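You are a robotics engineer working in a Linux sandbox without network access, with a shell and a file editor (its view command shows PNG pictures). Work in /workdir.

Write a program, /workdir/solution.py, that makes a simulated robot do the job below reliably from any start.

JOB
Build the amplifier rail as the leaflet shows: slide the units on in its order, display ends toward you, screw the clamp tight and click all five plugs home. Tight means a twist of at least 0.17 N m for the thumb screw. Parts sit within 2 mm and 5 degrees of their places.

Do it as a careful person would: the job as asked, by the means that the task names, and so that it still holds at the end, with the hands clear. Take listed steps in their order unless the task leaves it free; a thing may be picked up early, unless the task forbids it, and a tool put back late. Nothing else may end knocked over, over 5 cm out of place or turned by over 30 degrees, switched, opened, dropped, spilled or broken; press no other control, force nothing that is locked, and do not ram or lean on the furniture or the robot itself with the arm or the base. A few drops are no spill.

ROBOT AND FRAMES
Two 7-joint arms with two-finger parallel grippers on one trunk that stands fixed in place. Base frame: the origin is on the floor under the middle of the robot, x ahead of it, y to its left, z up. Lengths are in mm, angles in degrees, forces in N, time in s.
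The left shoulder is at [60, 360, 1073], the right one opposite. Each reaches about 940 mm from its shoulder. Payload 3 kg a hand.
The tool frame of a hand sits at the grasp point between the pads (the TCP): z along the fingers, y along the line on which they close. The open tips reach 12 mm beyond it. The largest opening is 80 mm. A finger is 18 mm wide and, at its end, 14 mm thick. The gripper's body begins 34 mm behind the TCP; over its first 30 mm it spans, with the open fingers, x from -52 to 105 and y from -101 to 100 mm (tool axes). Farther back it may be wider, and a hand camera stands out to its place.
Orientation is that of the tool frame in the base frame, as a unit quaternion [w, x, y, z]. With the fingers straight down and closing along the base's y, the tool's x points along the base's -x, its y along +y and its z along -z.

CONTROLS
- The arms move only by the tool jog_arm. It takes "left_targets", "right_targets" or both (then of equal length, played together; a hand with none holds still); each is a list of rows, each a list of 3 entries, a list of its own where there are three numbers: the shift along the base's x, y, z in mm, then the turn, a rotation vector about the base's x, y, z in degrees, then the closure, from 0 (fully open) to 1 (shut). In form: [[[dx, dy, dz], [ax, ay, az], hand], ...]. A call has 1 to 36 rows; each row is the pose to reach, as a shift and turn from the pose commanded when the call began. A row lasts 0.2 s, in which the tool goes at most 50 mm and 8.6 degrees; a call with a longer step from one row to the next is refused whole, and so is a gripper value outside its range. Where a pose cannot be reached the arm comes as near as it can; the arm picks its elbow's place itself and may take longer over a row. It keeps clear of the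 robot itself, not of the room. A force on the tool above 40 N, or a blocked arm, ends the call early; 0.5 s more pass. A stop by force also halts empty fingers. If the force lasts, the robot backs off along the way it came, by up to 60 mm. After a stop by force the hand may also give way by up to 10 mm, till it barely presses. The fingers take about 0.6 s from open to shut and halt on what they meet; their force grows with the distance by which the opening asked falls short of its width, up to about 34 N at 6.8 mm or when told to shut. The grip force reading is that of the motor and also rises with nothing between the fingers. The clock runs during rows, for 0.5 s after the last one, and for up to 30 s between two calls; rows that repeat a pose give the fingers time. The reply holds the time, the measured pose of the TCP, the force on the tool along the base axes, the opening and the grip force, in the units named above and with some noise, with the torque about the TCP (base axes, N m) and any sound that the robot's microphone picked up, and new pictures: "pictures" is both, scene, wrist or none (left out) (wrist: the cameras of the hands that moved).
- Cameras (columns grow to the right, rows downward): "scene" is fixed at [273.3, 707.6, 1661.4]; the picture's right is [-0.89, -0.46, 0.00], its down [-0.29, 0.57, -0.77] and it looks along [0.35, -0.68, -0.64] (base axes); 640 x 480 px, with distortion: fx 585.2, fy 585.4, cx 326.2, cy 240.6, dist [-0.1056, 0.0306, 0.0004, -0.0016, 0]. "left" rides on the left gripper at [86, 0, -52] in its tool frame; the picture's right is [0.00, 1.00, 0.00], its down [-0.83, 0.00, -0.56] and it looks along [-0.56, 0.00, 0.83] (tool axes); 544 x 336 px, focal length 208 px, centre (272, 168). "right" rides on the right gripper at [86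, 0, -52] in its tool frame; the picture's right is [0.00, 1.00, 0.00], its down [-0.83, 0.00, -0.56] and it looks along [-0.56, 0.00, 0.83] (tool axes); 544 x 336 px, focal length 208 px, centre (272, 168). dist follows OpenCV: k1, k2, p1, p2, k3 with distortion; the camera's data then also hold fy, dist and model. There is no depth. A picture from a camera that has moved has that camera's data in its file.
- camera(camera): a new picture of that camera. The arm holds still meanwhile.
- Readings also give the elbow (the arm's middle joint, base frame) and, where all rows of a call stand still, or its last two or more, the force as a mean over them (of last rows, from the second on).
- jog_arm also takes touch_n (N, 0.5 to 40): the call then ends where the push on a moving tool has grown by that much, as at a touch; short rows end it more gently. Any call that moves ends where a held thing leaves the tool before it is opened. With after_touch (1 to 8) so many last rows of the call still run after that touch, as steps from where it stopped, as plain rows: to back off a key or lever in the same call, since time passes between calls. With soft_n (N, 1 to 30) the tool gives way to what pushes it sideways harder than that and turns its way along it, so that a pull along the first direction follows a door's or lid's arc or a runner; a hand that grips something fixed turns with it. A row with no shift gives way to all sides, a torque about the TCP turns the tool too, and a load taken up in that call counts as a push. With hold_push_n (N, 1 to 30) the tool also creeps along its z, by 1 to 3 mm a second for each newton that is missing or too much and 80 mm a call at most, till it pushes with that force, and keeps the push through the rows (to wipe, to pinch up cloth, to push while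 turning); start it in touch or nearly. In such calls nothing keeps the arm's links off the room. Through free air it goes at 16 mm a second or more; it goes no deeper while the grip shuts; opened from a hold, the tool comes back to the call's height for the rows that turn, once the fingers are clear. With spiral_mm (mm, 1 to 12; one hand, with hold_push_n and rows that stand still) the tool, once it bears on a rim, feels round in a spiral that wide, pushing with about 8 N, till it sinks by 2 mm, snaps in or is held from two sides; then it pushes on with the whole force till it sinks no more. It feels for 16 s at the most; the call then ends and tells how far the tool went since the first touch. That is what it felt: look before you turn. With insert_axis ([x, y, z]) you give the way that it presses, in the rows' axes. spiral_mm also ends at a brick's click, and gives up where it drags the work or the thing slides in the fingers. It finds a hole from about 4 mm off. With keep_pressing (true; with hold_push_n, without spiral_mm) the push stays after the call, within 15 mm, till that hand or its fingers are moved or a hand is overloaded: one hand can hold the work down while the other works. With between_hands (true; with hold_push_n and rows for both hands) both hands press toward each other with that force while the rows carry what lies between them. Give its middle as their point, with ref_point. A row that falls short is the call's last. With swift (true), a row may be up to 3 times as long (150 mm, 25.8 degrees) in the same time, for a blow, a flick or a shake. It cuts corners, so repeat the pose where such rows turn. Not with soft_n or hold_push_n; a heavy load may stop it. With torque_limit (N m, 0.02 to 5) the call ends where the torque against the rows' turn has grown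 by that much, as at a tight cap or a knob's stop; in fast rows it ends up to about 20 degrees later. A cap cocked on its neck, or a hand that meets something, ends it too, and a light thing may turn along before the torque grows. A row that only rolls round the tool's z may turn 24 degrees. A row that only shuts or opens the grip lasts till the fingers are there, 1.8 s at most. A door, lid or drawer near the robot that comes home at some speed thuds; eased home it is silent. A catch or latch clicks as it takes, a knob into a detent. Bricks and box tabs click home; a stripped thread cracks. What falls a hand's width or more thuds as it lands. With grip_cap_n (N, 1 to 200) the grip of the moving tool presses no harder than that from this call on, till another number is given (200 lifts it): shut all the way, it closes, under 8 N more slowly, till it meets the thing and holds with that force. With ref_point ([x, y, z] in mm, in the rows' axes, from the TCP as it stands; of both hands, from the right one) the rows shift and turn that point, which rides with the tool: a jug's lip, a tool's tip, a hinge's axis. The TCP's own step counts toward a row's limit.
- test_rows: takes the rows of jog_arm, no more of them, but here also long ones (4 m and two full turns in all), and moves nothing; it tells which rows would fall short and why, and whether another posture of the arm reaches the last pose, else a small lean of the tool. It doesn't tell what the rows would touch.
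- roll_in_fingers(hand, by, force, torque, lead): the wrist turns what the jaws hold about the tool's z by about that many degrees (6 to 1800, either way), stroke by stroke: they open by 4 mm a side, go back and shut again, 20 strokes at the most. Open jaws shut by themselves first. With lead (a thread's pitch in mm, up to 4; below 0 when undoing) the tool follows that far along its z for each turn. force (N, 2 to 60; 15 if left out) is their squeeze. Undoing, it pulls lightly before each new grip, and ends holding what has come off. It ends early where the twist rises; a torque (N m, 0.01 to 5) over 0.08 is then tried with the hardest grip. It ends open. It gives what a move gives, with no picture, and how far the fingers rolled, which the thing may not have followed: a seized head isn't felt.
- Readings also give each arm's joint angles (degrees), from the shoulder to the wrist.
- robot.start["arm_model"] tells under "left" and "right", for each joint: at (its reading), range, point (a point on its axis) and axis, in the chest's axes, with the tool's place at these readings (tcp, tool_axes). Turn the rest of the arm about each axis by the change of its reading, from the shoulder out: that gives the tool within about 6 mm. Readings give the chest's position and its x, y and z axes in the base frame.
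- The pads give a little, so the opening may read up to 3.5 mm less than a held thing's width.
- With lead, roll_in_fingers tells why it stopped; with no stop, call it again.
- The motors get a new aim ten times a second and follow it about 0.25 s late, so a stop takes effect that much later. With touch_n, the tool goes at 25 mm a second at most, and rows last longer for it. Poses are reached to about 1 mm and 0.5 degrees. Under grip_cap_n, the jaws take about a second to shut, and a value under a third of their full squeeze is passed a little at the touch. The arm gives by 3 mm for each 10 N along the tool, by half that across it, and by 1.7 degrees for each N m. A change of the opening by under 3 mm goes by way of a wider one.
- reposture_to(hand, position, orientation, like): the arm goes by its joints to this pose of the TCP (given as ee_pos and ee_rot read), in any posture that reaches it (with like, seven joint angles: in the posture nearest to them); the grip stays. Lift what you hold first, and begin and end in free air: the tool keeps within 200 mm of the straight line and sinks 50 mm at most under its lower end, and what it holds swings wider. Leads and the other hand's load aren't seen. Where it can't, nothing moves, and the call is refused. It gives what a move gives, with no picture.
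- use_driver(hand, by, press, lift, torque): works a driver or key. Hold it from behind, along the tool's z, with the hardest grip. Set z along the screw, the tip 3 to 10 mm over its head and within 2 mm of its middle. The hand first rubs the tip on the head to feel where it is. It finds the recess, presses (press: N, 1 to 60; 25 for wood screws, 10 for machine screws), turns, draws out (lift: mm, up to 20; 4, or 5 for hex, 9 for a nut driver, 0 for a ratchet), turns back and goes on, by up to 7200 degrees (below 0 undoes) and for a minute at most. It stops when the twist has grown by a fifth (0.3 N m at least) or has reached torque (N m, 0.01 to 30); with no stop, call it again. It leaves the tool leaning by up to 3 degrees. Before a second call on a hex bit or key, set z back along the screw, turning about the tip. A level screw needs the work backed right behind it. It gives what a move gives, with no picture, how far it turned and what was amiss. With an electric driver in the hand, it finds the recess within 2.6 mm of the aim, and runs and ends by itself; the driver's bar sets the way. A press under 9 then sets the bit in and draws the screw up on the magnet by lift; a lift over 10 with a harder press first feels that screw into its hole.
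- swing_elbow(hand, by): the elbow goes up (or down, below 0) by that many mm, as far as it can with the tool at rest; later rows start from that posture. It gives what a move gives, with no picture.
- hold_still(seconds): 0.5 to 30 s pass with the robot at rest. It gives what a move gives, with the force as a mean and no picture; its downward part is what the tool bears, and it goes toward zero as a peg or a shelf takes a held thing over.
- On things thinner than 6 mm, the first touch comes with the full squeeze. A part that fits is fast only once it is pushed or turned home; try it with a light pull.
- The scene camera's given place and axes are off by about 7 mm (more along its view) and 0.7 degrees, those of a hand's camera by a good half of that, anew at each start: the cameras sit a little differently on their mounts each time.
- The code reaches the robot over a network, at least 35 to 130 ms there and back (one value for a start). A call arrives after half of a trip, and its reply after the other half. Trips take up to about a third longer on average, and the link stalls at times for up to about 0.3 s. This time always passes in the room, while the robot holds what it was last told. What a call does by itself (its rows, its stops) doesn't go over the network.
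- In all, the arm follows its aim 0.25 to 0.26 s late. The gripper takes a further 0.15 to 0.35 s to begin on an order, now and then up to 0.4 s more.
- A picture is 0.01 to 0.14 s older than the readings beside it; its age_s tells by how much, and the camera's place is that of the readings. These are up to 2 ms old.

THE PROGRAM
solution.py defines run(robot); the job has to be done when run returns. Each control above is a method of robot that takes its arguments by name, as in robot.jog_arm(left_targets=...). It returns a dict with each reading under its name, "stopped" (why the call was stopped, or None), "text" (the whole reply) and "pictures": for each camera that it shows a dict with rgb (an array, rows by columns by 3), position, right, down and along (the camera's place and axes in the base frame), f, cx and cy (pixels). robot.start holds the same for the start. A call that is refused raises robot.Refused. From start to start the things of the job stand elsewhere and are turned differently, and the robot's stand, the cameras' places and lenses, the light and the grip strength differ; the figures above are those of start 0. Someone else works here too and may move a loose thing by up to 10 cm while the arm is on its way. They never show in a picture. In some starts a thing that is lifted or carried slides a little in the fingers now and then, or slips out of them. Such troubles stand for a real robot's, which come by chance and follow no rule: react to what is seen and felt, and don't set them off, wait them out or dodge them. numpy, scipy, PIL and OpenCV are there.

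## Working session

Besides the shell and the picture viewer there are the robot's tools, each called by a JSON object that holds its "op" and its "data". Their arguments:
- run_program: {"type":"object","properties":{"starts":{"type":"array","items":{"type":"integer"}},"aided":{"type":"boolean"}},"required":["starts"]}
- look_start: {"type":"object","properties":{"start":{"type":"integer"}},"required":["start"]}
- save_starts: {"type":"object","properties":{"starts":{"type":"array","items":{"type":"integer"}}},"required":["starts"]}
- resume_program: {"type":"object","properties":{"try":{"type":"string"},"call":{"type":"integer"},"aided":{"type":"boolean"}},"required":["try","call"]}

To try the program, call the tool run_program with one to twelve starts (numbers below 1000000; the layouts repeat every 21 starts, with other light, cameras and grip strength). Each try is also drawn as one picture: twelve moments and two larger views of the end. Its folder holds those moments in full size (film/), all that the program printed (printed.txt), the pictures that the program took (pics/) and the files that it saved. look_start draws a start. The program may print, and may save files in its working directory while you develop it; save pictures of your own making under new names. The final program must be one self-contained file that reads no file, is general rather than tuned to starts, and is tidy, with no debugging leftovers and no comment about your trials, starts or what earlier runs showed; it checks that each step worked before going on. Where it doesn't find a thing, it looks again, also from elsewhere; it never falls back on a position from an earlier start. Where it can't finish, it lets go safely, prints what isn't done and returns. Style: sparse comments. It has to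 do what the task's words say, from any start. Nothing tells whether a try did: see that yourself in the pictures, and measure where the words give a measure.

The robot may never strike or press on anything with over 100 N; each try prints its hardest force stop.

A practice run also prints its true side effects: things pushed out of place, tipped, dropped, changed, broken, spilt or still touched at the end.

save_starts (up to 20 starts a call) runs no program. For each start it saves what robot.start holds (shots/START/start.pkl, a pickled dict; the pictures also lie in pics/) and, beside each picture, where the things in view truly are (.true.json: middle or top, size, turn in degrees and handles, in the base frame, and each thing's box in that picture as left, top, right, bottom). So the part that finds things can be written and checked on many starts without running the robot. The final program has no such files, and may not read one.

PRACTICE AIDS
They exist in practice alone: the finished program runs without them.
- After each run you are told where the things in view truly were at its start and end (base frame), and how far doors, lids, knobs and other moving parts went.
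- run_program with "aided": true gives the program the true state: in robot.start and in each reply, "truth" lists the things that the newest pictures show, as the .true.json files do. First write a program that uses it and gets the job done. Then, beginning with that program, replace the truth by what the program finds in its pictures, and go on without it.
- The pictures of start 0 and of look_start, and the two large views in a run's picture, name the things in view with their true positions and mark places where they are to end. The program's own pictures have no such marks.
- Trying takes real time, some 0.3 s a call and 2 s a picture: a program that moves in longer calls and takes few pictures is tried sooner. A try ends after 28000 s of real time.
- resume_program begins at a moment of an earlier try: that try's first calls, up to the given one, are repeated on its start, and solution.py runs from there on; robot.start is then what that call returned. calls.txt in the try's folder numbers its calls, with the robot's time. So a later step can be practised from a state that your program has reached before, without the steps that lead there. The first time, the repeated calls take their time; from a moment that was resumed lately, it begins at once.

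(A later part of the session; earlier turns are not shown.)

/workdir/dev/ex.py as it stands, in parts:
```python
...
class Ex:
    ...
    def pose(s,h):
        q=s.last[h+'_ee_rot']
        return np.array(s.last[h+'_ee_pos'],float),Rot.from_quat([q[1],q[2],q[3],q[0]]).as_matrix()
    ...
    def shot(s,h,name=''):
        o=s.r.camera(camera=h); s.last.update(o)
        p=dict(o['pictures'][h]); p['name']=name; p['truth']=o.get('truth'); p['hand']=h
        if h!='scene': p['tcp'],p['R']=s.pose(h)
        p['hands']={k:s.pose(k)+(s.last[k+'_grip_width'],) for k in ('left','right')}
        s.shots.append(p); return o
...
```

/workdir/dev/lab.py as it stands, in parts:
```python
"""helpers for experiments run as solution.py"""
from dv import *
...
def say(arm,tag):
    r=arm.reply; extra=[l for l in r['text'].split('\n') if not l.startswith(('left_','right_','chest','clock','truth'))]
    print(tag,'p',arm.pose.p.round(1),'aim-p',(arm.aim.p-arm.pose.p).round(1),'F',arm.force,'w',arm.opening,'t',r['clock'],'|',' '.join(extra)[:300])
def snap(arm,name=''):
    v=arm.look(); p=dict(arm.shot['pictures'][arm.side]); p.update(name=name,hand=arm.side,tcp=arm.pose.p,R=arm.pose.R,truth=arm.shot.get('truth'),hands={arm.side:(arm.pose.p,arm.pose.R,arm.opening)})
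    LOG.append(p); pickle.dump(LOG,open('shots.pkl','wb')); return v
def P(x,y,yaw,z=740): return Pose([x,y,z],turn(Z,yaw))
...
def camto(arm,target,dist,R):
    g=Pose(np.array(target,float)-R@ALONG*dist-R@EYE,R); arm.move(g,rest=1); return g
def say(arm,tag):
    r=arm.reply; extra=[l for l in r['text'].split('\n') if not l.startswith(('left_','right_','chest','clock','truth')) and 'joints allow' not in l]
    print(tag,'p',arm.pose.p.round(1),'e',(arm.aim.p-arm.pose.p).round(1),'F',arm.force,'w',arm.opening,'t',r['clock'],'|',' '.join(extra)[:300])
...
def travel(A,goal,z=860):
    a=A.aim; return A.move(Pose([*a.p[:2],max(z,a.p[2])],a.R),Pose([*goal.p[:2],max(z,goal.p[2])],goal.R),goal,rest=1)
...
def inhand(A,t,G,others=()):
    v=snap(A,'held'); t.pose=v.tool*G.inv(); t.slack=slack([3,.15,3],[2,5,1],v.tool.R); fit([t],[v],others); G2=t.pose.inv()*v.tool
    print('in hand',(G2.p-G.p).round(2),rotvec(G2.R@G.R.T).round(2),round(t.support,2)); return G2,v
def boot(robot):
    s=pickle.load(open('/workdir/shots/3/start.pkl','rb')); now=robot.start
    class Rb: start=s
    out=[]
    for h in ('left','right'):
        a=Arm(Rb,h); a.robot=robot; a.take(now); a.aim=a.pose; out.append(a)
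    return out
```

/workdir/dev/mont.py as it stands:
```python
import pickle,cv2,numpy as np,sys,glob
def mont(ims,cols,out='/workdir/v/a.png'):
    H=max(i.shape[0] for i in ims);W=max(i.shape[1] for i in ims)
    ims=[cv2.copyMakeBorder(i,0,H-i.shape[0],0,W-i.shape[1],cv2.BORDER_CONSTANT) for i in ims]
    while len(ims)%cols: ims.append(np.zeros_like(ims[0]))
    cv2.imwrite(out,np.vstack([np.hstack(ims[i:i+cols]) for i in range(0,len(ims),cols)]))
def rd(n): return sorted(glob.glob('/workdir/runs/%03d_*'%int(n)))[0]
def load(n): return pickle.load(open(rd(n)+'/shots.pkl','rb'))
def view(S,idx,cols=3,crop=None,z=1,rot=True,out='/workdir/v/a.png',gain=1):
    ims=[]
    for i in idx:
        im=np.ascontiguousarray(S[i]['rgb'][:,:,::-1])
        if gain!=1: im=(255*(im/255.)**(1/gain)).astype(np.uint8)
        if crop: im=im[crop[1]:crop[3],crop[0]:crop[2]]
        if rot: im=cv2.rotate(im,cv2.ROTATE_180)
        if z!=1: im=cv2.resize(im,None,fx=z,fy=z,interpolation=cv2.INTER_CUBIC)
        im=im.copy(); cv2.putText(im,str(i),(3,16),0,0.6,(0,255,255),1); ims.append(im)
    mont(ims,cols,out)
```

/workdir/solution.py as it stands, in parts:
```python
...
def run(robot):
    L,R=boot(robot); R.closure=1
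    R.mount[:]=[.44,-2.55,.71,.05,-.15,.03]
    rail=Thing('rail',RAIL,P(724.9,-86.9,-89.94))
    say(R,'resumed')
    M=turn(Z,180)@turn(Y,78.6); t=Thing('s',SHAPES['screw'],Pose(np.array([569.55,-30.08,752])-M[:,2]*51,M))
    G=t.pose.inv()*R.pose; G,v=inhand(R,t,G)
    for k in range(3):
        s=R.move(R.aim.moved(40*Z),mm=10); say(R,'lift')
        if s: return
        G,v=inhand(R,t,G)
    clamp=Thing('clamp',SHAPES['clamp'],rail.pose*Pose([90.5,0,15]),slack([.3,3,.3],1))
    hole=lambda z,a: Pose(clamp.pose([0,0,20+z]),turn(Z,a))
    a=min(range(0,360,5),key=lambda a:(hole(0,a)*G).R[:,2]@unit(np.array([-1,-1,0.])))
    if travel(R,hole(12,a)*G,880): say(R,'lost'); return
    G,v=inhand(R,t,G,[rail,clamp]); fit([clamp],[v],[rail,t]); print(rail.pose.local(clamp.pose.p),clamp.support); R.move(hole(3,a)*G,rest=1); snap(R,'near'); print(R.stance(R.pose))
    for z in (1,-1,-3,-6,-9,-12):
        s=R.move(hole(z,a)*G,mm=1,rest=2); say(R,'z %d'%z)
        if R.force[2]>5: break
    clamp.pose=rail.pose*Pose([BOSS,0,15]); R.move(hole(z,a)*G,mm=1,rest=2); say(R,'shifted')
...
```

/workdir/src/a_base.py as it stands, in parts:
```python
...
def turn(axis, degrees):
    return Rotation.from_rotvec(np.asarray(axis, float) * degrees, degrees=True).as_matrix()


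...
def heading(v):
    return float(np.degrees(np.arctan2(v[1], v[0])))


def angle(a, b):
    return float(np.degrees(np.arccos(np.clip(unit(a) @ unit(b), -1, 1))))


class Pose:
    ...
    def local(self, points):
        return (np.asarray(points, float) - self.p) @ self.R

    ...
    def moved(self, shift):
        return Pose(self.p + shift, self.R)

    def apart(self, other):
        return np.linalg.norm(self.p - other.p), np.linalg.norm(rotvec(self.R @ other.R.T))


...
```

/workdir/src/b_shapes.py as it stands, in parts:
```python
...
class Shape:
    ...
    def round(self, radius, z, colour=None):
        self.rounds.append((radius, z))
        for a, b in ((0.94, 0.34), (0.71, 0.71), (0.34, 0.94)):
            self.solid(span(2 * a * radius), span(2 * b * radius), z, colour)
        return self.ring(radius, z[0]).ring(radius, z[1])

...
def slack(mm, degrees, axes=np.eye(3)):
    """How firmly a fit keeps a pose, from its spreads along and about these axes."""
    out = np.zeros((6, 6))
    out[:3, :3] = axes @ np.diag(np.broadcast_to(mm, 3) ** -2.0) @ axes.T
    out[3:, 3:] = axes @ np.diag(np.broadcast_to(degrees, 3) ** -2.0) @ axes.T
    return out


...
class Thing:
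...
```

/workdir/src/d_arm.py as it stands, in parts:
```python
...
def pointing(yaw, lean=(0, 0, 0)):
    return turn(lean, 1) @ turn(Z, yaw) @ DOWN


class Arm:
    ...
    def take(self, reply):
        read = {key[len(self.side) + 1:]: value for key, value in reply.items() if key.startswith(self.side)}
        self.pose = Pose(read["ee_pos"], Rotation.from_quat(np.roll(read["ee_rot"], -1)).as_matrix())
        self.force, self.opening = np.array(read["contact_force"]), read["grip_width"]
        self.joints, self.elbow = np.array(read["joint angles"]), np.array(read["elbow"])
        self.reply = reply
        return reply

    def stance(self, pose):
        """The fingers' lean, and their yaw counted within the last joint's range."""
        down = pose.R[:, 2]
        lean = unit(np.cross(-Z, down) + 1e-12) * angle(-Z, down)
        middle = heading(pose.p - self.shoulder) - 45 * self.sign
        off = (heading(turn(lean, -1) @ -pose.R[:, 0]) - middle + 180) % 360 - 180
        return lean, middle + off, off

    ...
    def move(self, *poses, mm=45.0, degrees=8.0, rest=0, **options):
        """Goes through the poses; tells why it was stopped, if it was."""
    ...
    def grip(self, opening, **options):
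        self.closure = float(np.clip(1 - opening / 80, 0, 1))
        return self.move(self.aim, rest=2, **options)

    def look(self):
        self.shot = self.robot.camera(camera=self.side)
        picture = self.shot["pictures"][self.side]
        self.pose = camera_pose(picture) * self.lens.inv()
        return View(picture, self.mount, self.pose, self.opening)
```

View /workdir/v/a.png

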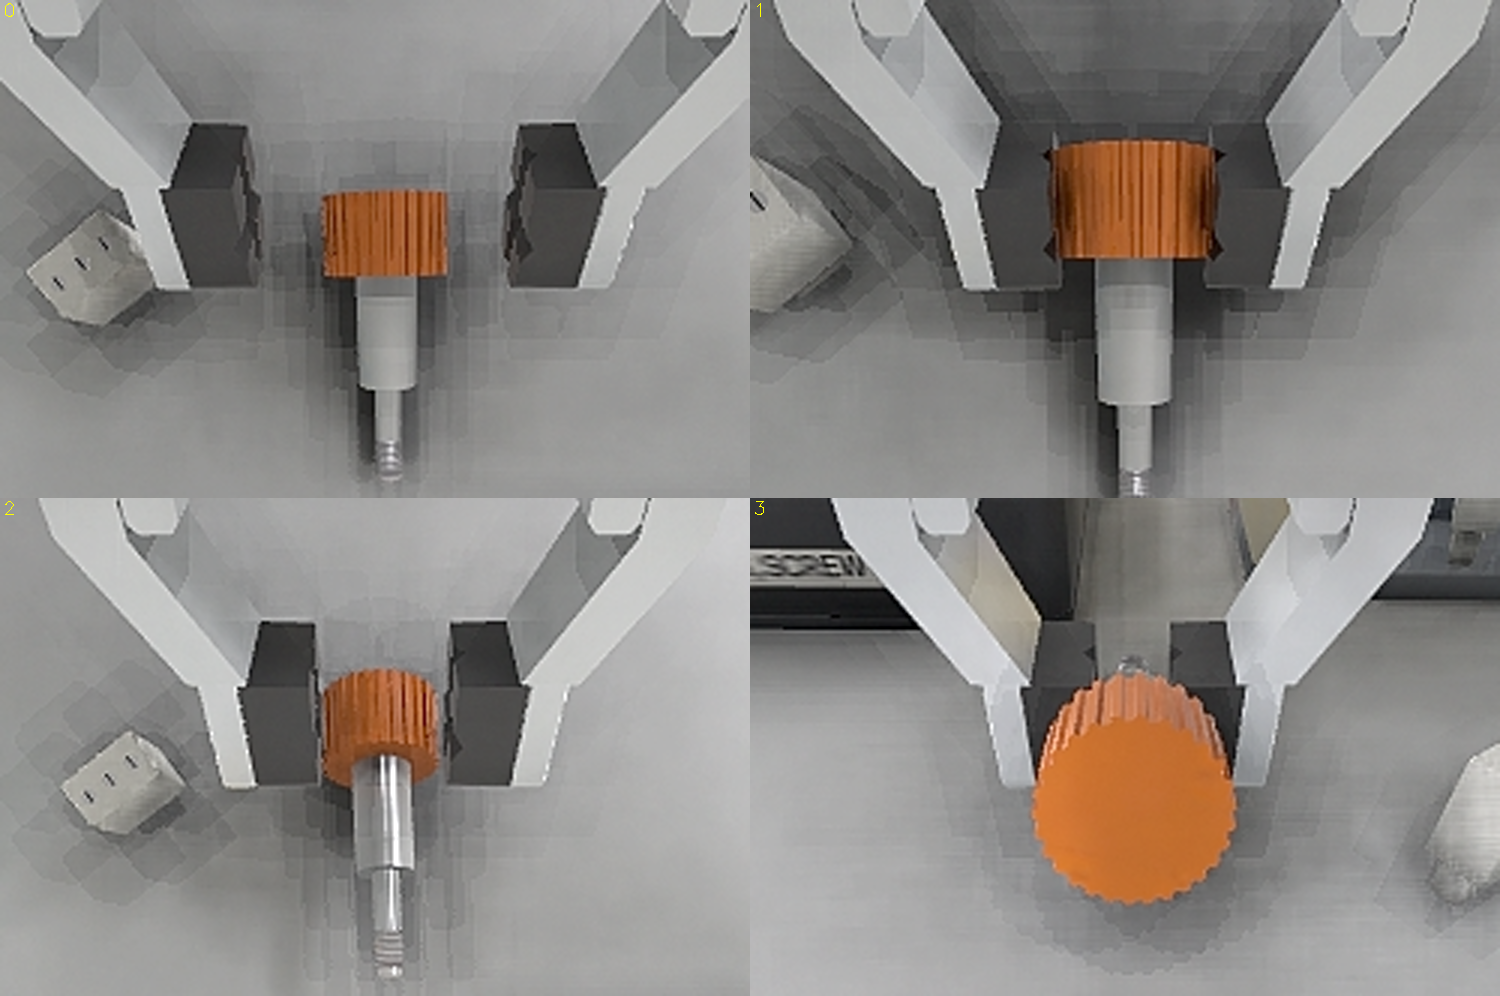

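```bash
cd /workdir; python - <<'EOF'
s=open('solution.py').read()
a=s.index("    say(R,'resumed')"); b=s.index("    clamp=Thing")
s=s[:a]+'''    R.closure=.5
    def grasp(t,lean,up):
        yaw=heading(t.pose.R[:,2])+180
        return Pose(t.pose([0,0,51])+up*Z,turn(Z,yaw)@turn(Y,-lean)@pointing(0 if lean==0 else 180))
    for attempt in range(4):
        R.move(Pose(R.aim.p+30*Z,R.aim.R)); camto(R,[600,-20,750],170,pointing(180)); R.grip(60); v=snap(R,'find')
        c=[q for q in R.shot['truth'] if 'screw' in q['name']][0]['centre']
        best=None
        for yaw in range(-180,180,10):
            M=turn(Z,yaw)@turn(Y,78.6); t=Thing('s',SHAPES['screw'],Pose(np.array(c)-M[:,2]*29,M))
            fit([t],[v],[rail],reaches=(5,3,2))
            if best is None or t.support>best.support: best=t
        t=best; t.slack=slack([3,3,1],[2,2,5]); fit([t],[v],[rail]); print(t.pose([0,0,51]),heading(t.pose.R[:,2]),t.support)
        g=grasp(t,45,3.5); R.closure=1-36/80
        travel(R,g.moved(30*Z)); v=snap(R,'pre'); fit([t],[v],[rail]); g=grasp(t,45,3.5)
        R.move(g,mm=3,touch_n=4); R.grip(0); say(R,'grip'); G=t.pose.inv()*R.pose
        s=R.move(R.aim.moved(110*Z),mm=20,rest=5); say(R,'lift')
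        if not s and R.opening>20: G,v=inhand(R,t,G); break
    else: return
'''+s[b:]
open('solution.py','w').write(s)
EOF
```

```text
(no output)
```

{"op": "resume_program", "data": {"try": "017_start3", "call": 39, "aided": true}}

```text
start 3: the program ran to its end; ended at 135 s after 36 calls; force stops 1, the hardest at 40 N; side effects: none; picture: runs/019_start3/film.png
truly, at the start (base frame, mm): gateway unit middle [826.0, -518.0, 758.0], turned -6.0 degrees; rail amplifier middle [630.0, -412.0, 759.0], turned -140.0 degrees; rail amplifier middle [642.0, -323.0, 759.0], turned -178.0 degrees; rail amplifier middle [750.0, -460.0, 759.0], turned 111.0 degrees; rail amplifier middle [639.0, -201.0, 759.0], turned 101.0 degrees; end unit middle [794.0, -232.0, 758.0], turned -179.0 degrees; end clamp middle [579.0, -313.0, 750.0], turned 168.0 degrees; terminal plug middle [678.0, 162.0, 752.0], turned -177.0 degrees; amplifier plug middle [794.0, -156.0, 752.0], turned 0.0 degrees; amplifier plug middle [577.0, -85.0, 752.0], turned -143.0 degrees; amplifier plug middle [807.0, 72.0, 752.0], turned -90.0 degrees; amplifier plug middle [688.0, -114.0, 758.0], turned -109.0 degrees; thumb screw middle [790.0, -39.0, 748.0], turned -72.0 degrees; plug board middle [715.0, 52.0, 753.0], turned -90.0 degrees; amplifier rail leaflet middle [941.0, -160.0, 873.0], turned -88.0 degrees
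truly, at the end (base frame, mm): gateway unit middle [826.0, -518.0, 758.0], turned -6.0 degrees; rail amplifier middle [630.0, -412.0, 759.0], turned -140.0 degrees; rail amplifier middle [642.0, -323.0, 759.0], turned -178.0 degrees; rail amplifier middle [750.0, -460.0, 759.0], turned 111.0 degrees; rail amplifier middle [639.0, -201.0, 759.0], turned 101.0 degrees; end unit middle [794.0, -232.0, 758.0], turned -179.0 degrees; end clamp middle [725.0, -181.0, 765.0], turned -90.0 degrees; terminal plug middle [678.0, 162.0, 752.0], turned -177.0 degrees; amplifier plug middle [794.0, -156.0, 752.0], turned 0.0 degrees; amplifier plug middle [577.0, -85.0, 752.0], turned -143.0 degrees; amplifier plug middle [807.0, 72.0, 752.0], turned -90.0 degrees; amplifier plug middle [688.0, -114.0, 758.0], turned -109.0 degrees; thumb screw middle [725.0, -181.0, 788.0], turned 105.0 degrees; amplifier rail leaflet middle [941.0, -160.0, 873.0], turned -88.0 degrees; plug board middle [715.0, 52.0, 753.0], turned -90.0 degrees; blue work shorts middle [673.0, 615.0, 743.0]
[ 700.43403416 -179.          793.34846149] -180.0 0.0
grip p [ 700.5 -179.   797.7] e [ 0.2  0.3 -0.7] F [ 0.1  0.9 -0.2] w 0.0 t 91.2 | 
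lift p [ 701.7 -179.9  906.4] e [-1.   1.2  0.6] F [-0.7  0.2 -0.6] w 0.0 t 93.9 | 
[ 703.43403416 -181.          792.34846149] -180.0 0.0
grip p [ 703.8 -183.   796.6] e [ 0.   1.1 -0.9] F [ 0.3  0.1 -0.9] w 0.3 t 105.5 | 
lift p [ 699.3 -182.2  804.5] e [0. 0. 0.] F [-0.3  0.5  0.1] w 0.3 t 106.5 | stops so far: 1, the hardest at 40 N stopped in row 3 (right hand): the force on the tool passed its limit at 40 N (the readings are from after the stop); the commanded pose is now the measured one
[ 703.43403416 -181.          792.34846149] -180.0 0.0
grip p [ 704.  -182.1  796.5] e [-0.1  0.2 -0.7] F [-0.5  0.  -0.2] w 0.0 t 118.3 | stops so far: 1, the hardest at 40 N
lift p [ 704.5 -181.6  905.8] e [-0.6 -0.3  0. ] F [0.7 0.2 0.2] w 0.0 t 121.0 | stops so far: 1, the hardest at 40 N
[ 703.43403416 -181.          792.34846149] -180.0 0.0
grip p [ 704.  -181.8  796.3] e [-0.6 -0.2 -0.7] F [ 0.  -0.3 -0.4] w 0.2 t 132.6 | stops so far: 1, the hardest at 40 N
lift p [ 703.5 -180.9  906.1] e [-0.1 -1.1 -0.5] F [ 0.  -0.5  1.1] w 0.2 t 135.4 | stops so far: 1, the hardest at 40 N
```

```bash
cd /workdir; sed -n 38,45p runs/019_start3/calls.txt; cat > solution.py <<'EOF'
import sys; sys.path[:0]=['/workdir/dev','/workdir']
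from lab import *
def run(robot):
    L,R=boot(robot); R.closure=.5
    R.mount[:]=[.44,-2.55,.71,.05,-.15,.03]
    rail=Thing('rail',RAIL,P(724.9,-86.9,-89.94))
    clamp=Thing('clamp',SHAPES['clamp'],rail.pose*Pose([BOSS,0,15]))
    t=Thing('s',SHAPES['screw'],rail.pose*Pose([BOSS,0,19]),slack([1,1,4],2))
    top=Pose(clamp.pose([0,0,60]),pointing(90))
    travel(R,top.moved(30*Z)); v=snap(R,'top'); fit([t],[v],[rail,clamp]); print('standing',rail.pose.local(t.pose.p),angle(t.pose.R[:,2],Z),t.support)
    R.move(Pose(t.pose([0,0,55]),top.R),mm=5,touch_n=4); say(R,'on head')
    for k in range(5):
        R.take(robot.roll_in_fingers(hand='right',by=720,force=15,torque=0.25,lead=1.0)); R.aim=R.pose; say(R,'roll'); v=snap(R,'rolled'); print(R.reply['text'][-600:] if k==0 else '',R.reply.keys() if k==0 else '')
        t.slack=slack([1,1,4],2); fit([t],[v],[rail,clamp]); print('tip',rail.pose.local(t.pose.p),t.support,R.stance(R.pose)[1])
EOF
```

```text
38 71.3 s jog_arm
39 77.0 s jog_arm
40 78.3 s jog_arm
41 82.9 s jog_arm
42 84.5 s jog_arm
43 84.5 s camera
44 86.9 s jog_arm
45 87.0 s camera
```

{"op": "resume_program", "data": {"try": "019_start3", "call": 42, "aided": true}}

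```text
start 3: the program ran to its end; ended at 352 s after 13 calls; force stops 0; side effects: none; picture: runs/020_start3/film.png
truly, at the start (base frame, mm): gateway unit middle [826.0, -518.0, 758.0], turned -6.0 degrees; rail amplifier middle [630.0, -412.0, 759.0], turned -140.0 degrees; rail amplifier middle [642.0, -323.0, 759.0], turned -178.0 degrees; rail amplifier middle [750.0, -460.0, 759.0], turned 111.0 degrees; rail amplifier middle [639.0, -201.0, 759.0], turned 101.0 degrees; end unit middle [794.0, -232.0, 758.0], turned -179.0 degrees; end clamp middle [579.0, -313.0, 750.0], turned 168.0 degrees; terminal plug middle [678.0, 162.0, 752.0], turned -177.0 degrees; amplifier plug middle [794.0, -156.0, 752.0], turned 0.0 degrees; amplifier plug middle [577.0, -85.0, 752.0], turned -143.0 degrees; amplifier plug middle [807.0, 72.0, 752.0], turned -90.0 degrees; amplifier plug middle [688.0, -114.0, 758.0], turned -109.0 degrees; thumb screw middle [790.0, -39.0, 748.0], turned -72.0 degrees; plug board middle [715.0, 52.0, 753.0], turned -90.0 degrees; amplifier rail leaflet middle [941.0, -160.0, 873.0], turned -88.0 degrees
truly, at the end (base frame, mm): rail amplifier middle [630.0, -412.0, 759.0], turned -140.0 degrees; rail amplifier middle [642.0, -323.0, 759.0], turned -178.0 degrees; rail amplifier middle [639.0, -201.0, 759.0], turned 101.0 degrees; end unit middle [794.0, -232.0, 758.0], turned -179.0 degrees; end clamp middle [725.0, -181.0, 765.0], turned -90.0 degrees; terminal plug middle [678.0, 162.0, 752.0], turned -177.0 degrees; amplifier plug middle [794.0, -156.0, 752.0], turned 0.0 degrees; amplifier plug middle [577.0, -85.0, 752.0], turned -143.0 degrees; amplifier plug middle [807.0, 72.0, 752.0], turned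 -90.0 degrees; amplifier plug middle [688.0, -114.0, 758.0], turned -109.0 degrees; thumb screw middle [725.0, -181.0, 782.0], turned 36.0 degrees; amplifier rail leaflet middle [941.0, -160.0, 873.0], turned -88.0 degrees; plug board middle [715.0, 52.0, 753.0], turned -90.0 degrees; blue work shorts middle [673.0, 615.0, 743.0]
standing [93.27230579  0.48744808 20.8831579 ] 2.081535562196744 0.4344266469515475
on head p [ 728.  -181.5  814.5] e [-0.8  0.3  1.3] F [-0.4  0.8 -0.6] w 39.5 t 89.9 | 
roll p [ 724.8 -181.1  812.8] e [0. 0. 0.] F [-0.3 -1.   0.1] w 37.2 t 133.2 | fingers rolled: 720.0 strokes: 5
0.2
left_grasp_force: 0.0
left_joint angles: [-3.4, -38.9, -23.9, 163.7, -18.3, 54.1, -11.5]
left_elbow: [-79.3, 385.6, 1364.5]
right_ee_pos: [724.8, -181.1, 812.8]
right_ee_rot: [-0.005, 0.71, 0.705, 0.004]
right_contact_force: [-0.3, -1.0, 0.1]
right_mean force: [0.12, 0.16, -0.07]
right_wrist_torque: [0.0, 0.0, 0.0]
right_grip_width: 37.2
right_grasp_force: 0.0
right_joint angles: [24.1, 44.4, -10.6, 93.0, 11.9, 43.6, 98.3]
right_elbow: [320.7, -259.9, 1242.0]
chest position: [-0.1, 0.0, 1073.1]
chest axes: [[1.0, 0.0, 0.0], [0.0, 1.0, 0.0], [0.0, 0.0, 1.0]]
fingers rolled: 720.0
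strokes: 5 dict_keys(['stopped', 'text', 'clock', 'left_ee_pos', 'left_ee_rot', 'left_contact_force', 'left_mean force', 'left_wrist_torque', 'left_grip_width', 'left_grasp_force', 'left_joint angles', 'left_elbow', 'right_ee_pos', 'right_ee_rot', 'right_contact_force', 'right_mean force', 'right_wrist_torque', 'right_grip_width', 'right_grasp_force', 'right_joint angles', 'right_elbow', 'chest position', 'chest axes', 'fingers rolled', 'strokes', 'truth', 'pictures'])
tip [93.61815034  0.13524092 16.69524077] 0.7542684422885501 -90.40805988568782
roll p [ 725.  -181.3  811.5] e [0. 0. 0.] F [ 0.7 -0.1 -0.2] w 37.2 t 185.8 | fingers rolled: 720.0 strokes: 5
 
tip [93.89968414  0.27322484 14.56563576] 0.7706679933847452 -91.19392201671602
roll p [ 725.  -181.9  809.8] e [0. 0. 0.] F [ 0.  -0.1  0. ] w 37.2 t 237.7 | fingers rolled: 720.0 strokes: 5
 
tip [93.89757625  0.16910685 12.61959307] 0.7327547743915902 -91.566391134042
roll p [ 724.4 -181.7  810.5] e [0. 0. 0.] F [-0.2  1.1  0. ] w 36.8 t 295.7 | fingers rolled: 720.0 strokes: 5
 
tip [93.84916862  0.0544436  12.59268946] 0.7439410784021315 -91.3857722834747
roll p [ 724.9 -181.8  811.5] e [0. 0. 0.] F [ 0.1  0.2 -0.1] w 36.4 t 351.7 | fingers rolled: 277.0 strokes: 6 stopped: the twist at the wrist rose to the torque asked for
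 
tip [93.53560194  0.09909361 12.65074228] 0.8086488108046576 50.788486827220495
```

```bash
cd /workdir
tail -3 runs/020_start3/calls.txt; cat > solution.py <<'EOF'
import sys; sys.path[:0]=['/workdir/dev','/workdir']
from lab import *
def run(robot):
    L,R=boot(robot); R.closure=.5
    R.grip(0); say(R,'grip'); a=R.aim
    for k in range(1,30):
        R.move(Pose(a.p,turn(Z,-2*k)@a.R),rest=2); tq=R.reply['right_wrist_torque']; print(2*k,round(R.pose.apart(a)[1],1),tq,R.force,R.reply['text'].count('heard'))
        if abs(tq[2])>.33: break
    say(R,'end'); R.grip(40); say(R,'open')
EOF
```

```text
53 295.8 s camera
54 351.7 s roll_in_fingers
55 351.8 s camera
```

{"op": "resume_program", "data": {"try": "020_start3", "call": 54}}

```text
start 3: the program ran to its end; ended at 331 s after 31 calls; force stops 0; side effects: none; picture: runs/021_start3/film.png
truly, at the start (base frame, mm): gateway unit middle [826.0, -518.0, 758.0], turned -6.0 degrees; rail amplifier middle [630.0, -412.0, 759.0], turned -140.0 degrees; rail amplifier middle [642.0, -323.0, 759.0], turned -178.0 degrees; rail amplifier middle [750.0, -460.0, 759.0], turned 111.0 degrees; rail amplifier middle [639.0, -201.0, 759.0], turned 101.0 degrees; end unit middle [794.0, -232.0, 758.0], turned -179.0 degrees; end clamp middle [579.0, -313.0, 750.0], turned 168.0 degrees; terminal plug middle [678.0, 162.0, 752.0], turned -177.0 degrees; amplifier plug middle [794.0, -156.0, 752.0], turned 0.0 degrees; amplifier plug middle [577.0, -85.0, 752.0], turned -143.0 degrees; amplifier plug middle [807.0, 72.0, 752.0], turned -90.0 degrees; amplifier plug middle [688.0, -114.0, 758.0], turned -109.0 degrees; thumb screw middle [790.0, -39.0, 748.0], turned -72.0 degrees; plug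 board middle [715.0, 52.0, 753.0], turned -90.0 degrees; amplifier rail leaflet middle [941.0, -160.0, 873.0], turned -88.0 degrees
truly, at the end (base frame, mm): rail amplifier middle [630.0, -412.0, 759.0], turned -140.0 degrees; rail amplifier middle [642.0, -323.0, 759.0], turned -178.0 degrees; rail amplifier middle [750.0, -460.0, 759.0], turned 111.0 degrees; rail amplifier middle [639.0, -201.0, 759.0], turned 101.0 degrees; end unit middle [794.0, -232.0, 758.0], turned -179.0 degrees; end clamp middle [725.0, -181.0, 765.0], turned -90.0 degrees; terminal plug middle [678.0, 162.0, 752.0], turned -177.0 degrees; amplifier plug middle [794.0, -156.0, 752.0], turned 0.0 degrees; amplifier plug middle [577.0, -85.0, 752.0], turned -143.0 degrees; amplifier plug middle [807.0, 72.0, 752.0], turned -90.0 degrees; amplifier plug middle [688.0, -114.0, 758.0], turned -109.0 degrees; thumb screw middle [725.0, -181.0, 782.0], turned 39.0 degrees; amplifier rail leaflet middle [941.0, -160.0, 873.0], turned -88.0 degrees; plug board middle [715.0, 52.0, 753.0], turned -90.0 degrees; blue work shorts middle [673.0, 615.0, 743.0]
grip p [ 724.8 -181.3  809.3] e [ 0.   0.  -0.1] F [-0.1  0.6 -0.1] w 22.5 t 294.9 | 
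2 1.7 [0.0, 0.01, 0.03] [ 0.   0.2 -1.2] 0
4 3.7 [0.08, 0.02, 0.07] [-2.   0.2  1.4] 0
6 5.5 [0.02, 0.0, 0.13] [-0.1 -0.6  0.8] 0
8 7.5 [-0.06, -0.03, 0.15] [-0.9 -0.7  0.1] 0
10 9.6 [0.06, -0.06, 0.17] [-2.5 -0.9  1. ] 0
12 11.5 [-0.04, -0.1, 0.14] [-0.5 -0.6  0.7] 0
14 13.5 [0.09, -0.08, 0.18] [ 0.1 -2.7  0.6] 0
16 15.5 [0.05, -0.03, 0.11] [-1.  -0.5 -0.1] 0
18 17.4 [0.01, -0.1, 0.23] [ 1.9  0.7 -0.2] 0
20 19.7 [-0.14, 0.1, 0.17] [ 0.8 -0.3 -0.1] 0
22 21.4 [-0.04, -0.05, 0.31] [5.9 2.1 0.1] 0
24 23.2 [-0.16, 0.11, 0.22] [1.3 1.8 0.4] 0
26 25.6 [-0.1, 0.11, 0.15] [-0.4 -0.2  0.5] 0
28 27.6 [-0.13, 0.08, 0.14] [-1.8 -0.2  1. ] 0
30 29.3 [0.05, -0.09, 0.25] [1.8 0.3 0.6] 0
32 31.5 [-0.19, 0.05, 0.17] [5.7 1.  0.2] 0
34 33.7 [-0.02, 0.09, 0.09] [-0.9 -1.2  0.3] 0
36 35.4 [-0.21, 0.07, 0.16] [1.2 0.6 0. ] 0
38 37.8 [-0.15, 0.04, 0.12] [ 1.3  1.1 -0.1] 0
40 39.4 [0.11, -0.07, 0.13] [-0.9  0.1  0.1] 0
42 41.5 [-0.06, 0.09, 0.07] [-1.6  1.8  0.8] 0
44 43.8 [0.05, -0.09, 0.07] [ 0.2  0.9 -0.2] 0
46 45.7 [-0.17, 0.1, 0.07] [1.  0.6 0.7] 0
48 47.8 [0.14, -0.08, -0.01] [0.4 0.4 0.3] 0
50 49.5 [-0.04, -0.02, 0.16] [ 1.2 -0.1 -0.5] 0
52 51.4 [-0.04, 0.15, 0.09] [2.  1.6 0.2] 0
54 53.4 [-0.08, 0.16, 0.16] [ 0.8  0.6 -0.4] 0
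56 55.3 [0.11, -0.17, 0.2] [-1.1  1.7  0.8] 0
58 57.5 [-0.14, 0.19, 0.25] [-0.3  3.2 -0.7] 0
end p [ 724.8 -181.   809.3] e [ 0.  -0.3 -0.1] F [-0.3  3.2 -0.7] w 23.0 t 328.8 | 
open p [ 724.8 -181.1  809.3] e [ 0.  -0.2 -0.1] F [-0.2 -0.3  0. ] w 39.8 t 331.0 |
```

```bash
cd /workdir; sed -n 46,50p runs/020_start3/calls.txt; cat > solution.py <<'EOF'
import sys; sys.path[:0]=['/workdir/dev','/workdir']
from lab import *
def run(robot):
    L,R=boot(robot); R.closure=.5
    def show():
        R.look(); print('   ',[q for q in R.shot['truth'] if 'screw' in q['name']])
    show()
    for by,tq in [(360,.1),(180,.1),(180,.1),(180,.1),(90,.1),(90,.14),(90,.18),(90,.22),(90,.26),(90,.3),(90,.3),(90,.4)]:
        R.take(robot.roll_in_fingers(hand='right',by=by,force=60,torque=tq,lead=1.0)); R.aim=R.pose; say(R,'roll %g %g'%(by,tq)); show()
EOF
```

```text
46 133.2 s roll_in_fingers
47 133.2 s camera
48 185.8 s roll_in_fingers
49 185.9 s camera
50 237.7 s roll_in_fingers
```

{"op": "resume_program", "data": {"try": "020_start3", "call": 48, "aided": true}}

```text
start 3: the program ran to its end; ended at 385 s after 25 calls; force stops 0; side effects: none; picture: runs/022_start3/film.png
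truly, at the start (base frame, mm): gateway unit middle [826.0, -518.0, 758.0], turned -6.0 degrees; rail amplifier middle [630.0, -412.0, 759.0], turned -140.0 degrees; rail amplifier middle [642.0, -323.0, 759.0], turned -178.0 degrees; rail amplifier middle [750.0, -460.0, 759.0], turned 111.0 degrees; rail amplifier middle [639.0, -201.0, 759.0], turned 101.0 degrees; end unit middle [794.0, -232.0, 758.0], turned -179.0 degrees; end clamp middle [579.0, -313.0, 750.0], turned 168.0 degrees; terminal plug middle [678.0, 162.0, 752.0], turned -177.0 degrees; amplifier plug middle [794.0, -156.0, 752.0], turned 0.0 degrees; amplifier plug middle [577.0, -85.0, 752.0], turned -143.0 degrees; amplifier plug middle [807.0, 72.0, 752.0], turned -90.0 degrees; amplifier plug middle [688.0, -114.0, 758.0], turned -109.0 degrees; thumb screw middle [790.0, -39.0, 748.0], turned -72.0 degrees; plug board middle [715.0, 52.0, 753.0], turned -90.0 degrees; amplifier rail leaflet middle [941.0, -160.0, 873.0], turned -88.0 degrees
truly, at the end (base frame, mm): rail amplifier middle [630.0, -412.0, 759.0], turned -140.0 degrees; rail amplifier middle [642.0, -323.0, 759.0], turned -178.0 degrees; rail amplifier middle [750.0, -460.0, 759.0], turned 111.0 degrees; rail amplifier middle [639.0, -201.0, 759.0], turned 101.0 degrees; end unit middle [794.0, -232.0, 758.0], turned -179.0 degrees; end clamp middle [725.0, -181.0, 765.0], turned -90.0 degrees; terminal plug middle [678.0, 162.0, 752.0], turned -177.0 degrees; amplifier plug middle [794.0, -156.0, 752.0], turned 0.0 degrees; amplifier plug middle [577.0, -85.0, 752.0], turned -143.0 degrees; amplifier plug middle [807.0, 72.0, 752.0], turned -90.0 degrees; amplifier plug middle [688.0, -114.0, 758.0], turned -109.0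 degrees; thumb screw middle [725.0, -181.0, 782.0], turned 42.0 degrees; amplifier rail leaflet middle [941.0, -160.0, 873.0], turned -88.0 degrees; plug board middle [715.0, 52.0, 753.0], turned -90.0 degrees; blue work shorts middle [673.0, 615.0, 743.0]
.3] e [0. 0. 0.] F [ 0.1 -0.7  0. ] w 35.3 t 301.1 | fingers rolled: 2.0 strokes: 2 stopped: the twist at the wrist rose to the torque asked for
    [{'name': 'thumb screw', 'centre': [725.0, -181.0, 782.0], 'size': [24.0, 24.0, 58.0], 'yaw': 63.0, 'tilt': 0, 'foot_top_z': [753.0, 811.0]}]
roll 90 0.14 p [ 724.7 -181.4  811.3] e [0. 0. 0.] F [0.7 0.3 0.3] w 35.3 t 313.7 | fingers rolled: 1.0 strokes: 2 stopped: the twist at the wrist rose to the torque asked for
    [{'name': 'thumb screw', 'centre': [725.0, -181.0, 782.0], 'size': [24.0, 24.0, 58.0], 'yaw': 58.0, 'tilt': 0, 'foot_top_z': [753.0, 811.0]}]
roll 90 0.18 p [ 724.7 -181.4  811.2] e [0. 0. 0.] F [-0.1  0.1 -0.2] w 35.3 t 326.1 | fingers rolled: 1.0 strokes: 2 stopped: the twist at the wrist rose to the torque asked for
    [{'name': 'thumb screw', 'centre': [725.0, -181.0, 782.0], 'size': [24.0, 24.0, 58.0], 'yaw': 56.0, 'tilt': 0, 'foot_top_z': [753.0, 811.0]}]
roll 90 0.22 p [ 724.6 -181.4  811.2] e [0. 0. 0.] F [-0.6  0.3 -0.4] w 35.3 t 338.6 | fingers rolled: 2.0 strokes: 2 stopped: the twist at the wrist rose to the torque asked for
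    [{'name': 'thumb screw', 'centre': [725.0, -181.0, 782.0], 'size': [24.0, 24.0, 58.0], 'yaw': 55.0, 'tilt': 0, 'foot_top_z': [753.0, 811.0]}]
roll 90 0.26 p [ 724.7 -181.3  811.2] e [0. 0. 0.] F [ 1.  -0.3  0. ] w 35.3 t 351.2 | fingers rolled: 1.0 strokes: 2 stopped: the twist at the wrist rose to the torque asked for
    [{'name': 'thumb screw', 'centre': [725.0, -181.0, 782.0], 'size': [24.0, 24.0, 58.0], 'yaw': 48.0, 'tilt': 0, 'foot_top_z': [753.0, 811.0]}]
roll 90 0.3 p [ 724.9 -181.3  811.2] e [0. 0. 0.] F [-0.5 -0.1 -0.9] w 35.5 t 363.8 | fingers rolled: 1.0 strokes: 2 stopped: the twist at the wrist rose to the torque asked for
    [{'name': 'thumb screw', 'centre': [725.0, -181.0, 782.0], 'size': [24.0, 24.0, 58.0], 'yaw': 43.0, 'tilt': 0, 'foot_top_z': [753.0, 811.0]}]
roll 90 0.3 p [ 725.  -181.3  811.2] e [0. 0. 0.] F [ 0.2  0.1 -0.1] w 35.5 t 376.3 | fingers rolled: 1.0 strokes: 2 stopped: the twist at the wrist rose to the torque asked for
    [{'name': 'thumb screw', 'centre': [725.0, -181.0, 782.0], 'size': [24.0, 24.0, 58.0], 'yaw': 43.0, 'tilt': 0, 'foot_top_z': [753.0, 811.0]}]
roll 90 0.4 p [ 724.6 -182.2  811.3] e [0. 0. 0.] F [-0.1  0.   0.3] w 35.5 t 385.0 | fingers rolled: 90.0 strokes: 2
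    [{'name': 'thumb screw', 'centre': [725.0, -181.0, 782.0], 'size': [24.0, 24.0, 58.0], 'yaw': 42.0, 'tilt': 0, 'foot_top_z': [753.0, 811.0]}]
```

```bash
cd /workdir; sed -E "s/\[\{'name.*'yaw': ([-0-9.]*).*/yaw \1/; s/ e \[.*\] w/ w/" runs/022_start3/printed.txt | cut -c1-170 | head -12
```

```text
    yaw 128.0
roll 360 0.1 p [ 725.  -181.2  811.6] w 35.5 t 215.9 | fingers rolled: 360.0 strokes: 3
    yaw 132.0
roll 180 0.1 p [ 724.6 -182.4  811.2] w 35.3 t 240.5 | fingers rolled: 180.0 strokes: 3
    yaw -47.0
roll 180 0.1 p [ 724.9 -181.3  811.2] w 35.3 t 265.1 | fingers rolled: 180.0 strokes: 3
    yaw 133.0
roll 180 0.1 p [ 724.7 -181.5  811.2] w 35.3 t 288.7 | fingers rolled: 63.0 strokes: 3 stopped: the twist at the wrist rose to the torque asked for
    yaw 66.0
roll 90 0.1 p [ 724.8 -181.5  811.3] w 35.3 t 301.1 | fingers rolled: 2.0 strokes: 2 stopped: the twist at the wrist rose to the torque asked for
    yaw 63.0
roll 90 0.14 p [ 724.7 -181.4  811.3] w 35.3 t 313.7 | fingers rolled: 1.0 strokes: 2 stopped: the twist at the wrist rose to the torque asked for
```

```bash
cd /workdir
cd dev; python -c "
from mont import *
S=pickle.load(open('../runs/008_start5/shots.pkl','rb')); print([(s['hand'],s['tcp'].round(),round(np.degrees(np.arctan2(-s['R'][1,0],-s['R'][0,0])))) for s in S])
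view(S,range(12),3,z=1,gain=1.0)
"
```

```text
[('right', array([ 598., -561.,  900.]), 0), ('right', array([ 600., -398.,  899.]), 0), ('right', array([ 598., -242.,  899.]), 0), ('right', array([601., -81., 899.]), 0), ('right', array([759., -80., 900.]), 0), ('right', array([ 770., -240.,  902.]), 0), ('right', array([ 771., -400.,  900.]), 0), ('right', array([ 771., -560.,  903.]), 0), ('left', array([599., 199., 902.]), 0), ('left', array([600.,  50., 903.]), 0), ('left', array([ 600., -101.,  901.]), 0), ('left', array([761.,  48., 900.]), 0), ('left', array([768., 199., 901.]), 0)]
```

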